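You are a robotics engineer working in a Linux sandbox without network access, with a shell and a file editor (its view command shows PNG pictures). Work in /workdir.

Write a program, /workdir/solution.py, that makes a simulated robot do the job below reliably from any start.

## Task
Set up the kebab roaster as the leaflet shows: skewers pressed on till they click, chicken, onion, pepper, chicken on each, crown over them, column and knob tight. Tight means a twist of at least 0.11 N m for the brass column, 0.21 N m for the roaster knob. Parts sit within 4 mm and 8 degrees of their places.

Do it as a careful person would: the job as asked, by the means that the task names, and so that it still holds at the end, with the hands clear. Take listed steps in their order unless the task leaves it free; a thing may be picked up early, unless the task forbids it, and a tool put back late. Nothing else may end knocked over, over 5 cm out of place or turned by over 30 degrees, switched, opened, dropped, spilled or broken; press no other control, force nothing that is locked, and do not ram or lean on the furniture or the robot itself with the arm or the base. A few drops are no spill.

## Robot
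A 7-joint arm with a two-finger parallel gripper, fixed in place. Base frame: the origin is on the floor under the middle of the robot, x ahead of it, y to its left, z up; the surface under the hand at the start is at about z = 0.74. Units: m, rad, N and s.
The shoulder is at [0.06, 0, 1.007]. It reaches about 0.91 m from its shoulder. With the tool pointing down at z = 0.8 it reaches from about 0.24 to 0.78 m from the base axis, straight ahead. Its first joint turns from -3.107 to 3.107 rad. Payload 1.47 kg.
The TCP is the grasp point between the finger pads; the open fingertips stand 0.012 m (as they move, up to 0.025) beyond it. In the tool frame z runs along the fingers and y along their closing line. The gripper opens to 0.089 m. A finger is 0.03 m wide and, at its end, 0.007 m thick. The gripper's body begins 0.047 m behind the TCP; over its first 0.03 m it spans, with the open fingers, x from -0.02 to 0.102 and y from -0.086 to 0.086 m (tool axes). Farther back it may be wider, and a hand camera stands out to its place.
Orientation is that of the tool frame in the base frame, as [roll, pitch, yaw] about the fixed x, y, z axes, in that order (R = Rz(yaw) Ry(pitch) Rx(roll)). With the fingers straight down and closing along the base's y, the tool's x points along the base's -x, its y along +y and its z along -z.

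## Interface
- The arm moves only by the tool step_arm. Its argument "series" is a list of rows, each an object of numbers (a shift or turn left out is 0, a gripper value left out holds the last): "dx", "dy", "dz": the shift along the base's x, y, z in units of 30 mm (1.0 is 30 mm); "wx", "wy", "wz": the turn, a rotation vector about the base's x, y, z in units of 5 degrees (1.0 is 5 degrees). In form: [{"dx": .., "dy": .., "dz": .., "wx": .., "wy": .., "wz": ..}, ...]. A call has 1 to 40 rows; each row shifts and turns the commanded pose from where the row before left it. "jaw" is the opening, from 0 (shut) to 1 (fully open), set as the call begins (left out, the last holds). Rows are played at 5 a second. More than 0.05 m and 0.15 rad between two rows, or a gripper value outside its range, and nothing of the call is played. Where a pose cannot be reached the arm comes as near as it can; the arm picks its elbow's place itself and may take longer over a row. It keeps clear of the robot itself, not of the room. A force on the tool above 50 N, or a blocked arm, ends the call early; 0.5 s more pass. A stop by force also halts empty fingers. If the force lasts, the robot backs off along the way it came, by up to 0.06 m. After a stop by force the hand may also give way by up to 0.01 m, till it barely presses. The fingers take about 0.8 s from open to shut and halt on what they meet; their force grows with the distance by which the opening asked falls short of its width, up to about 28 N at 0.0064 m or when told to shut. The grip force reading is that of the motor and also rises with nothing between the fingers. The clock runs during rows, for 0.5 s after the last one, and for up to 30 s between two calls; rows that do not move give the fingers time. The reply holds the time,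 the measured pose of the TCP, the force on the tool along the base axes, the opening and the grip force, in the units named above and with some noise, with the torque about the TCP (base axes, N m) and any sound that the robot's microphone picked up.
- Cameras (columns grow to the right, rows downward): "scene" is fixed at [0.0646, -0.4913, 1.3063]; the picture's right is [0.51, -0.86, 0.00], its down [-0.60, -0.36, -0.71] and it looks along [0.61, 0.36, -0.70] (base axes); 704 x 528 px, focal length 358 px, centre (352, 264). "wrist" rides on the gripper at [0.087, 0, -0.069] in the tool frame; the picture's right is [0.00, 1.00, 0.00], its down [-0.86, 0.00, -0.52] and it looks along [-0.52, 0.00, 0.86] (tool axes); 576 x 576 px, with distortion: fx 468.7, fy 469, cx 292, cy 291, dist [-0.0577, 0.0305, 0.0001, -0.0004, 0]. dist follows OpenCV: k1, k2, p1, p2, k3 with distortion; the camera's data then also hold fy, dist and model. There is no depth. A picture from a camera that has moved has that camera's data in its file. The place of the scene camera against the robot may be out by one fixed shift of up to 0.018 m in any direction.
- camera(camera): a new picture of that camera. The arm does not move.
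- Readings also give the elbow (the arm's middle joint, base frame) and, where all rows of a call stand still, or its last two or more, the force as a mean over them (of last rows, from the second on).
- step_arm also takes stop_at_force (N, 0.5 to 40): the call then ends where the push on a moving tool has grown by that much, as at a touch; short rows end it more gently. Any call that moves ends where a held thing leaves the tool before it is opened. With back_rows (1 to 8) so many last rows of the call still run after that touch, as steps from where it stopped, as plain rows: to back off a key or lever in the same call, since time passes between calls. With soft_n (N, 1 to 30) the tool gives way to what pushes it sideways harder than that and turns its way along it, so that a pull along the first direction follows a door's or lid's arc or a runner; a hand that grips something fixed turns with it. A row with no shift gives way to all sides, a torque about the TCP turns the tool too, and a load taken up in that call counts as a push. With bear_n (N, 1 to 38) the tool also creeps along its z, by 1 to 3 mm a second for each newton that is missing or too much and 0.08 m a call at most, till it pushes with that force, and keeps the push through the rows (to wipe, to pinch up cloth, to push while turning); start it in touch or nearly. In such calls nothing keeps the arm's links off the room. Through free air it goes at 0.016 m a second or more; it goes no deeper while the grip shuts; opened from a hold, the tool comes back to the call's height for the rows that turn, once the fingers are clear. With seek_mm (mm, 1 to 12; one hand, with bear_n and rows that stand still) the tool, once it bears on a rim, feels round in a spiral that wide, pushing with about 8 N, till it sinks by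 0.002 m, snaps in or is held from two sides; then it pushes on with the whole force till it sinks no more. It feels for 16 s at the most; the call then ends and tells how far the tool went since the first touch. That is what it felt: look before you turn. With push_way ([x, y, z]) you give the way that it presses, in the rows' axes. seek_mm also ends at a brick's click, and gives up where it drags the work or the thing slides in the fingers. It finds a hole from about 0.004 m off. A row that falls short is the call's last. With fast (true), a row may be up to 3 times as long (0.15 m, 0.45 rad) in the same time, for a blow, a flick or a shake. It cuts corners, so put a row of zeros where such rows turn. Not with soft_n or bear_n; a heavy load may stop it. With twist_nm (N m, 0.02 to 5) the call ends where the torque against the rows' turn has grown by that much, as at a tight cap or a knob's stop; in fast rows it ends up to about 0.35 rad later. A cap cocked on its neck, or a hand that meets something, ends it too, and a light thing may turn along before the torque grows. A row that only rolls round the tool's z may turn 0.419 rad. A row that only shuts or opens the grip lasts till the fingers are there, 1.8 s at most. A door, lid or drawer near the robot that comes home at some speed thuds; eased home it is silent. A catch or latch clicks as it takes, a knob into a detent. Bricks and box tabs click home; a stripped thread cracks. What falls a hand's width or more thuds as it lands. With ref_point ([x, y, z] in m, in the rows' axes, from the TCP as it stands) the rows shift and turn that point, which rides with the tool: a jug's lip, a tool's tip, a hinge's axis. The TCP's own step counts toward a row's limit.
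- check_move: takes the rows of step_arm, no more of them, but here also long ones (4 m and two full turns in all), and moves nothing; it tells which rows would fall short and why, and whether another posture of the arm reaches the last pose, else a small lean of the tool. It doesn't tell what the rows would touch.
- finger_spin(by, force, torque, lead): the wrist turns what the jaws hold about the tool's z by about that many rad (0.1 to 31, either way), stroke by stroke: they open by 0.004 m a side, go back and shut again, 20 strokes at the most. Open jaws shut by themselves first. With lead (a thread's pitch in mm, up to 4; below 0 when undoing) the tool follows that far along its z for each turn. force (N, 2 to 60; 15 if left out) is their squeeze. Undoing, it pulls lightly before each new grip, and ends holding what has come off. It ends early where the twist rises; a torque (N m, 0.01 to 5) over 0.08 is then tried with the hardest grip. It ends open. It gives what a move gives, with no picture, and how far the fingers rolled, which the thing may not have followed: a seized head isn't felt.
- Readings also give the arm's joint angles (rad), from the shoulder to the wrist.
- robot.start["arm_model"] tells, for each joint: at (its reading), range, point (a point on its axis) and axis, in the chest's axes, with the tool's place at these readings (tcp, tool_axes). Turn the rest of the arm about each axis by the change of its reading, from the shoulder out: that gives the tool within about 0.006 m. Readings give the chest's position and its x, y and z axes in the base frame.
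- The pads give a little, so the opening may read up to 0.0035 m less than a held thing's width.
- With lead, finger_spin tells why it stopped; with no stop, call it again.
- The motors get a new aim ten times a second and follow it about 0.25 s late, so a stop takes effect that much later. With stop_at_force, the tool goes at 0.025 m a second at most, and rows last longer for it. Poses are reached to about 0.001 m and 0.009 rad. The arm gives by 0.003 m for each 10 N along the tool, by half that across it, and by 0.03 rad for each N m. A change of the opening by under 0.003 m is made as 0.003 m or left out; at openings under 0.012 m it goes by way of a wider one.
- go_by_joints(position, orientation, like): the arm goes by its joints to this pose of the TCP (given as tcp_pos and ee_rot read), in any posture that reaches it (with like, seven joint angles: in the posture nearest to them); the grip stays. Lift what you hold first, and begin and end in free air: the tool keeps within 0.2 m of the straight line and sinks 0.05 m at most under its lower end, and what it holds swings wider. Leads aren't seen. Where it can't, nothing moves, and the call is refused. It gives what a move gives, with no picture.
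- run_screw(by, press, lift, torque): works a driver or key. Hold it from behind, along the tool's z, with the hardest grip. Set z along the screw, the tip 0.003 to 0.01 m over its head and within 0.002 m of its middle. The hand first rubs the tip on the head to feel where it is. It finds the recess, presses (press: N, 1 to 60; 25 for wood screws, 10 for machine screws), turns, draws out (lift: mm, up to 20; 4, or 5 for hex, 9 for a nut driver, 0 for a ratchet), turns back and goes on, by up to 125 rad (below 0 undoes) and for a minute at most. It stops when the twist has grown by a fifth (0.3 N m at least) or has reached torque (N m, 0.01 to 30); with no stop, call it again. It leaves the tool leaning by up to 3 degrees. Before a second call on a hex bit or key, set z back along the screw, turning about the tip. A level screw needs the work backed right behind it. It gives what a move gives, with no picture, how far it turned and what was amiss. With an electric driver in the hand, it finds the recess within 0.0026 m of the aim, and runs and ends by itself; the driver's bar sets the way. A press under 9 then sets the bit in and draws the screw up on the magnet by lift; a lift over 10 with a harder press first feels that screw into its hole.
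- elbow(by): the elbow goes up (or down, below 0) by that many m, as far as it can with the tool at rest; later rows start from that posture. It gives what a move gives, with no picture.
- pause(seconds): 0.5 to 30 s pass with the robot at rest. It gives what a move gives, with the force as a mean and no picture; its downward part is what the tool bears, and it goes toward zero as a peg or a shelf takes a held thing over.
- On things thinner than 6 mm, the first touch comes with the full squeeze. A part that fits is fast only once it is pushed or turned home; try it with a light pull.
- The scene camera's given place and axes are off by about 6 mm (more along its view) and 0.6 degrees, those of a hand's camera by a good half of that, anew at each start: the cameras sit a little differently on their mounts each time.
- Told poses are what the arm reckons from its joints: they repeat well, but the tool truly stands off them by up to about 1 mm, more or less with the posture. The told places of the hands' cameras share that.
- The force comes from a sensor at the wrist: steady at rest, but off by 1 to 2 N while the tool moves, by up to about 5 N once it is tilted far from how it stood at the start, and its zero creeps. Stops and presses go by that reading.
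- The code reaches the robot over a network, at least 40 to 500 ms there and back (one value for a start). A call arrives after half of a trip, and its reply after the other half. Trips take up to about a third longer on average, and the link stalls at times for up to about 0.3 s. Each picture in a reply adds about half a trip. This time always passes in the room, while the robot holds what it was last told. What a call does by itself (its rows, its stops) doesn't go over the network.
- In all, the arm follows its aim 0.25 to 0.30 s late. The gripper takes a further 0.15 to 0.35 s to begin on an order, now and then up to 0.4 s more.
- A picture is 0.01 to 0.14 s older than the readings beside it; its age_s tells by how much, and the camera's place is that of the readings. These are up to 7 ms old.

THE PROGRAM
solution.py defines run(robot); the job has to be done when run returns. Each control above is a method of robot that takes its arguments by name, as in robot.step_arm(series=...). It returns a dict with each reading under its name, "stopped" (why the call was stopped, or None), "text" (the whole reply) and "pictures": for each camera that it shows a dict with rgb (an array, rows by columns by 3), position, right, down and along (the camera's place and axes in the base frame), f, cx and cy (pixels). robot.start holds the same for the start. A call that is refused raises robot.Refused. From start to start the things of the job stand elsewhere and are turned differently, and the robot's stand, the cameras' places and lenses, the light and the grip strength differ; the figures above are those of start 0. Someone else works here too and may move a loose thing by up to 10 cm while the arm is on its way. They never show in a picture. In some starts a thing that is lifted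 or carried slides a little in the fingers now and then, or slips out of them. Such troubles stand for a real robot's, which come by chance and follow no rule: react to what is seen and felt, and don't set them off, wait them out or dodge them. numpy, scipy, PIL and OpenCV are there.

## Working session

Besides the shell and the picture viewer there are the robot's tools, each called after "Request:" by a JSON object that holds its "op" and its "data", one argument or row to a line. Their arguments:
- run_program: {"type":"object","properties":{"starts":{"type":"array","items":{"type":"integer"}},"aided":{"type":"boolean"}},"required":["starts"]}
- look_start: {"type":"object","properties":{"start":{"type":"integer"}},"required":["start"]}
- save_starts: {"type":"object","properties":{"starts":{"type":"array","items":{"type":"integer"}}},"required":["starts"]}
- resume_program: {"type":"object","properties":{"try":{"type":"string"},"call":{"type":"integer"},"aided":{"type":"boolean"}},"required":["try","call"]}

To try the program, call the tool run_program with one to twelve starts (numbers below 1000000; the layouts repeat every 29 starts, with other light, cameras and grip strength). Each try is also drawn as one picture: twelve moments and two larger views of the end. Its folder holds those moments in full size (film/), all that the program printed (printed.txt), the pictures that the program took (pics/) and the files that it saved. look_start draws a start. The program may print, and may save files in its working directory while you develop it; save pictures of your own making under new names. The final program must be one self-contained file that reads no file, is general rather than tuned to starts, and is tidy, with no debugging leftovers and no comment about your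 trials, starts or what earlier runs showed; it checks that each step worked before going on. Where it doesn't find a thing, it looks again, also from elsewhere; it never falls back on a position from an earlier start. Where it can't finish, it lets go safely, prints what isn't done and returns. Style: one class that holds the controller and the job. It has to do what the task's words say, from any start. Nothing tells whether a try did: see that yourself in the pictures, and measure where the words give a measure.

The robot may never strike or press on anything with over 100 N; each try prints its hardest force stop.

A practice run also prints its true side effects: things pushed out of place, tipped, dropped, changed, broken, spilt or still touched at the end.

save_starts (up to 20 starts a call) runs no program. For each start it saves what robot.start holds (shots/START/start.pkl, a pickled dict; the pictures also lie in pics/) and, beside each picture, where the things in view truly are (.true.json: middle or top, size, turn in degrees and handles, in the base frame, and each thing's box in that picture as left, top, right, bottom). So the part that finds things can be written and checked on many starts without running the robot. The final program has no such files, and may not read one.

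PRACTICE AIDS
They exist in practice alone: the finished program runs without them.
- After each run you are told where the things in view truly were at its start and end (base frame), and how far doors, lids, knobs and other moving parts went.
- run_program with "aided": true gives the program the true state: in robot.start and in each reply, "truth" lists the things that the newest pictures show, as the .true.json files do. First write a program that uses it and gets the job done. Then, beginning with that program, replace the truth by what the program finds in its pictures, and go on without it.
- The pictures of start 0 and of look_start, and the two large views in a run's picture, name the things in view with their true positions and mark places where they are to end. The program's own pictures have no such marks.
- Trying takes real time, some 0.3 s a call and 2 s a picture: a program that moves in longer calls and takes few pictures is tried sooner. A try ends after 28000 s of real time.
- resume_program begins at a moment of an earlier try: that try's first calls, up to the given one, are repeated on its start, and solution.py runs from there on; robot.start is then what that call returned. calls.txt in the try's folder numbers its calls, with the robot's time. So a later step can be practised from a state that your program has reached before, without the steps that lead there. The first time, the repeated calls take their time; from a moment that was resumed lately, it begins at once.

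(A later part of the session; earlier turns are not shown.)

View /tmp/setb022.jpg

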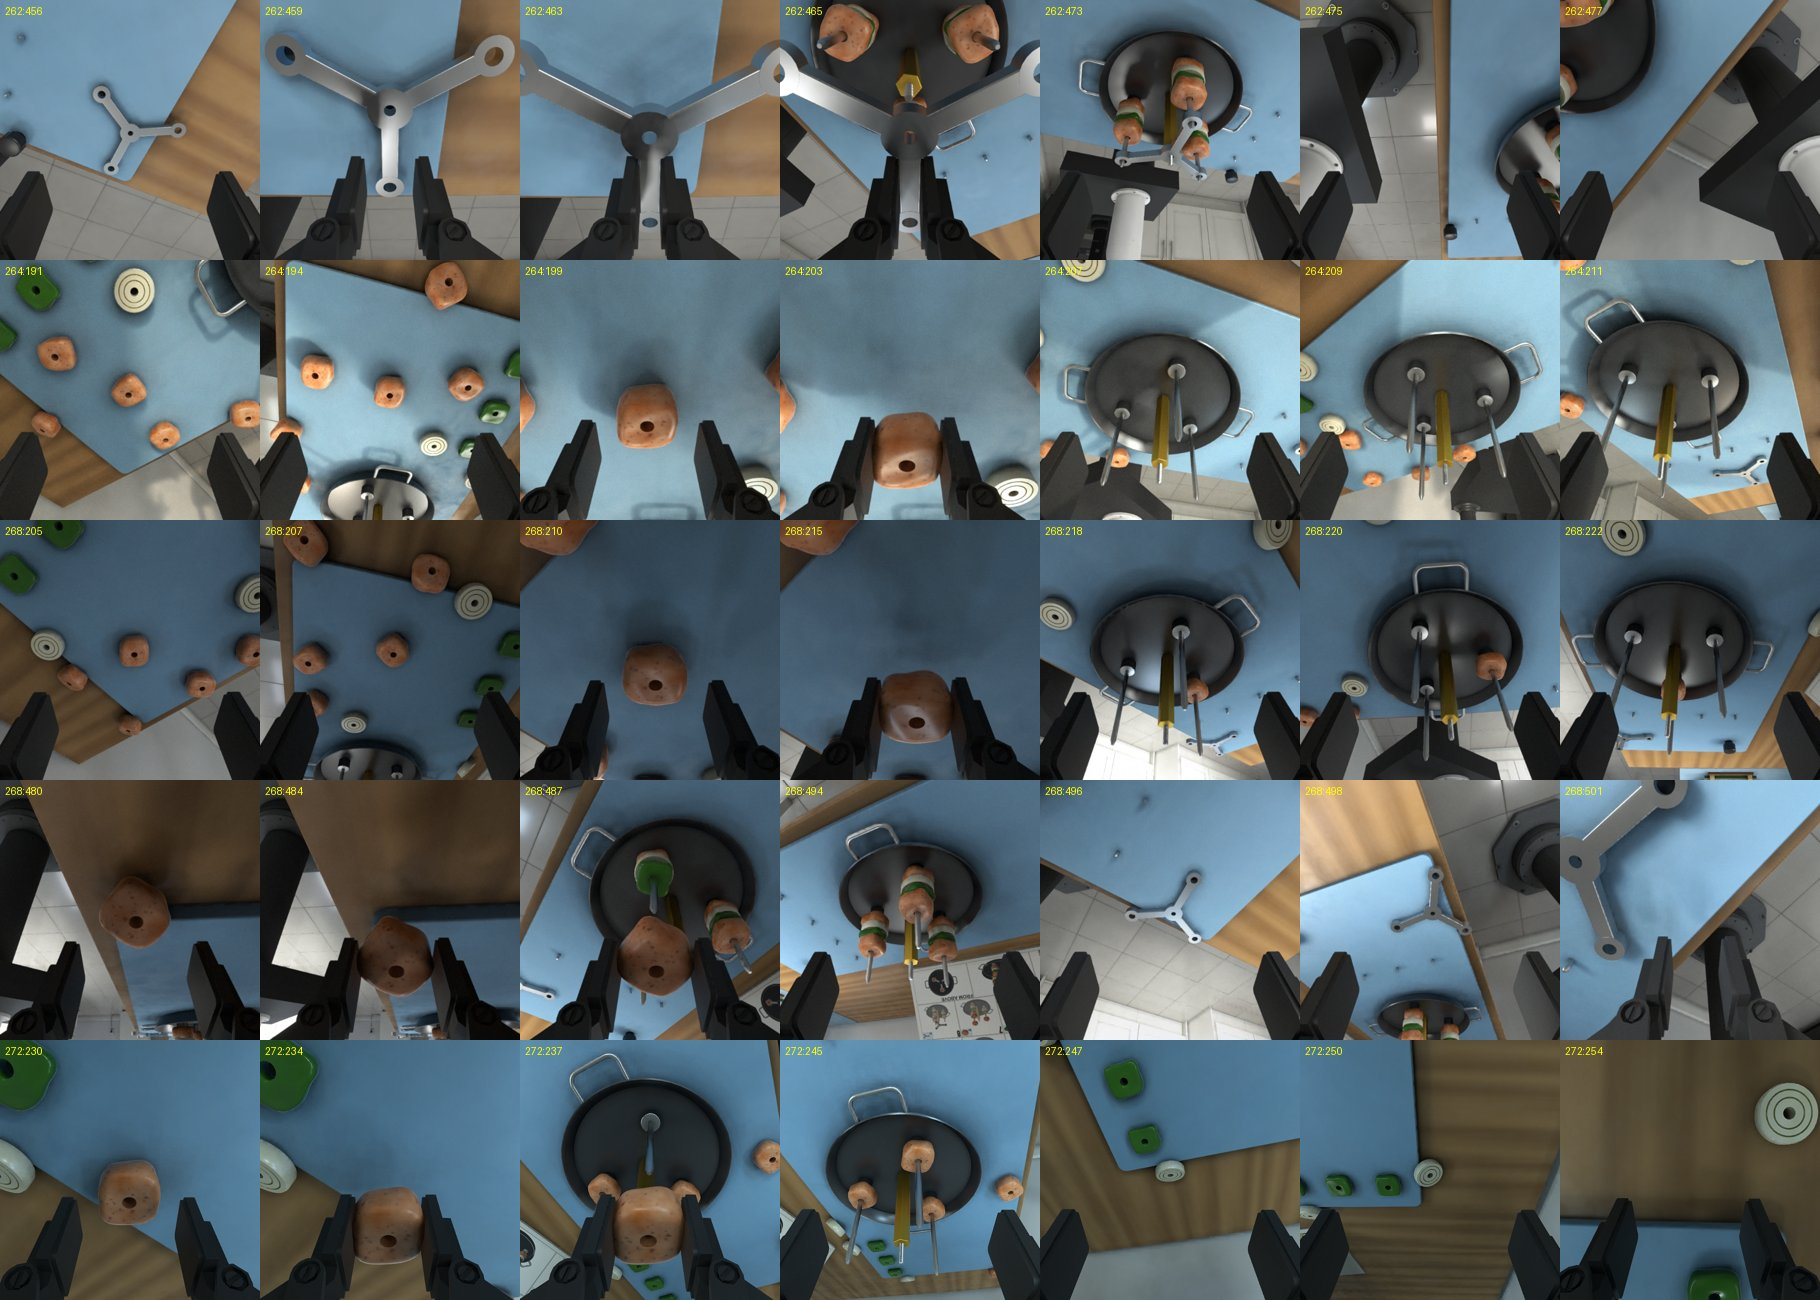

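```bash
cd /workdir && python3 - <<'E'
from PIL import Image, ImageDraw
W=400
im=Image.new('RGB',(3*W,2*W))
for i,n in enumerate(['008','010','013','479','481','483']):
    a=Image.open(f'runs/022_start262/pics/{n}_wrist.png').convert('RGB').resize((W,W))
    ImageDraw.Draw(a).text((5,5),n,fill=(255,255,0))
    im.paste(a,((i%3)*W,(i//3)*W))
im.save('/tmp/k262.jpg',quality=85)
E
```

```text
(no output)
```

View /tmp/k262.jpg

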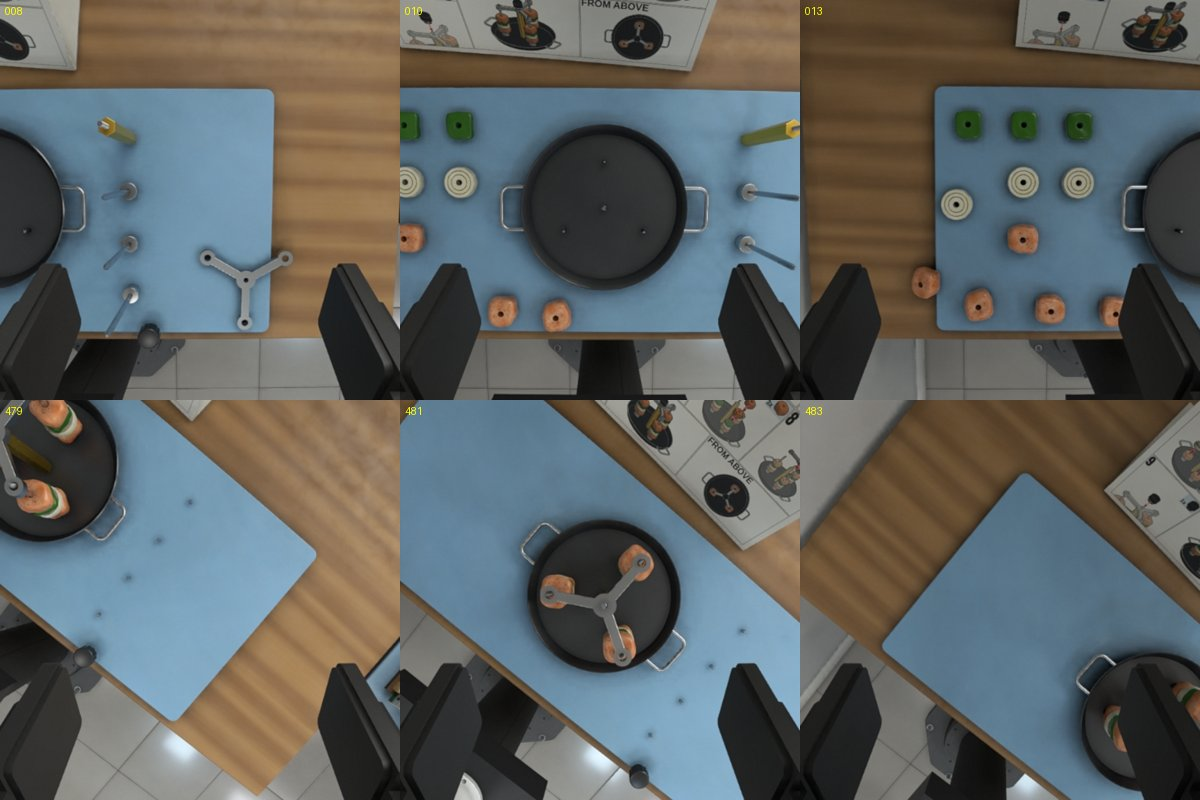

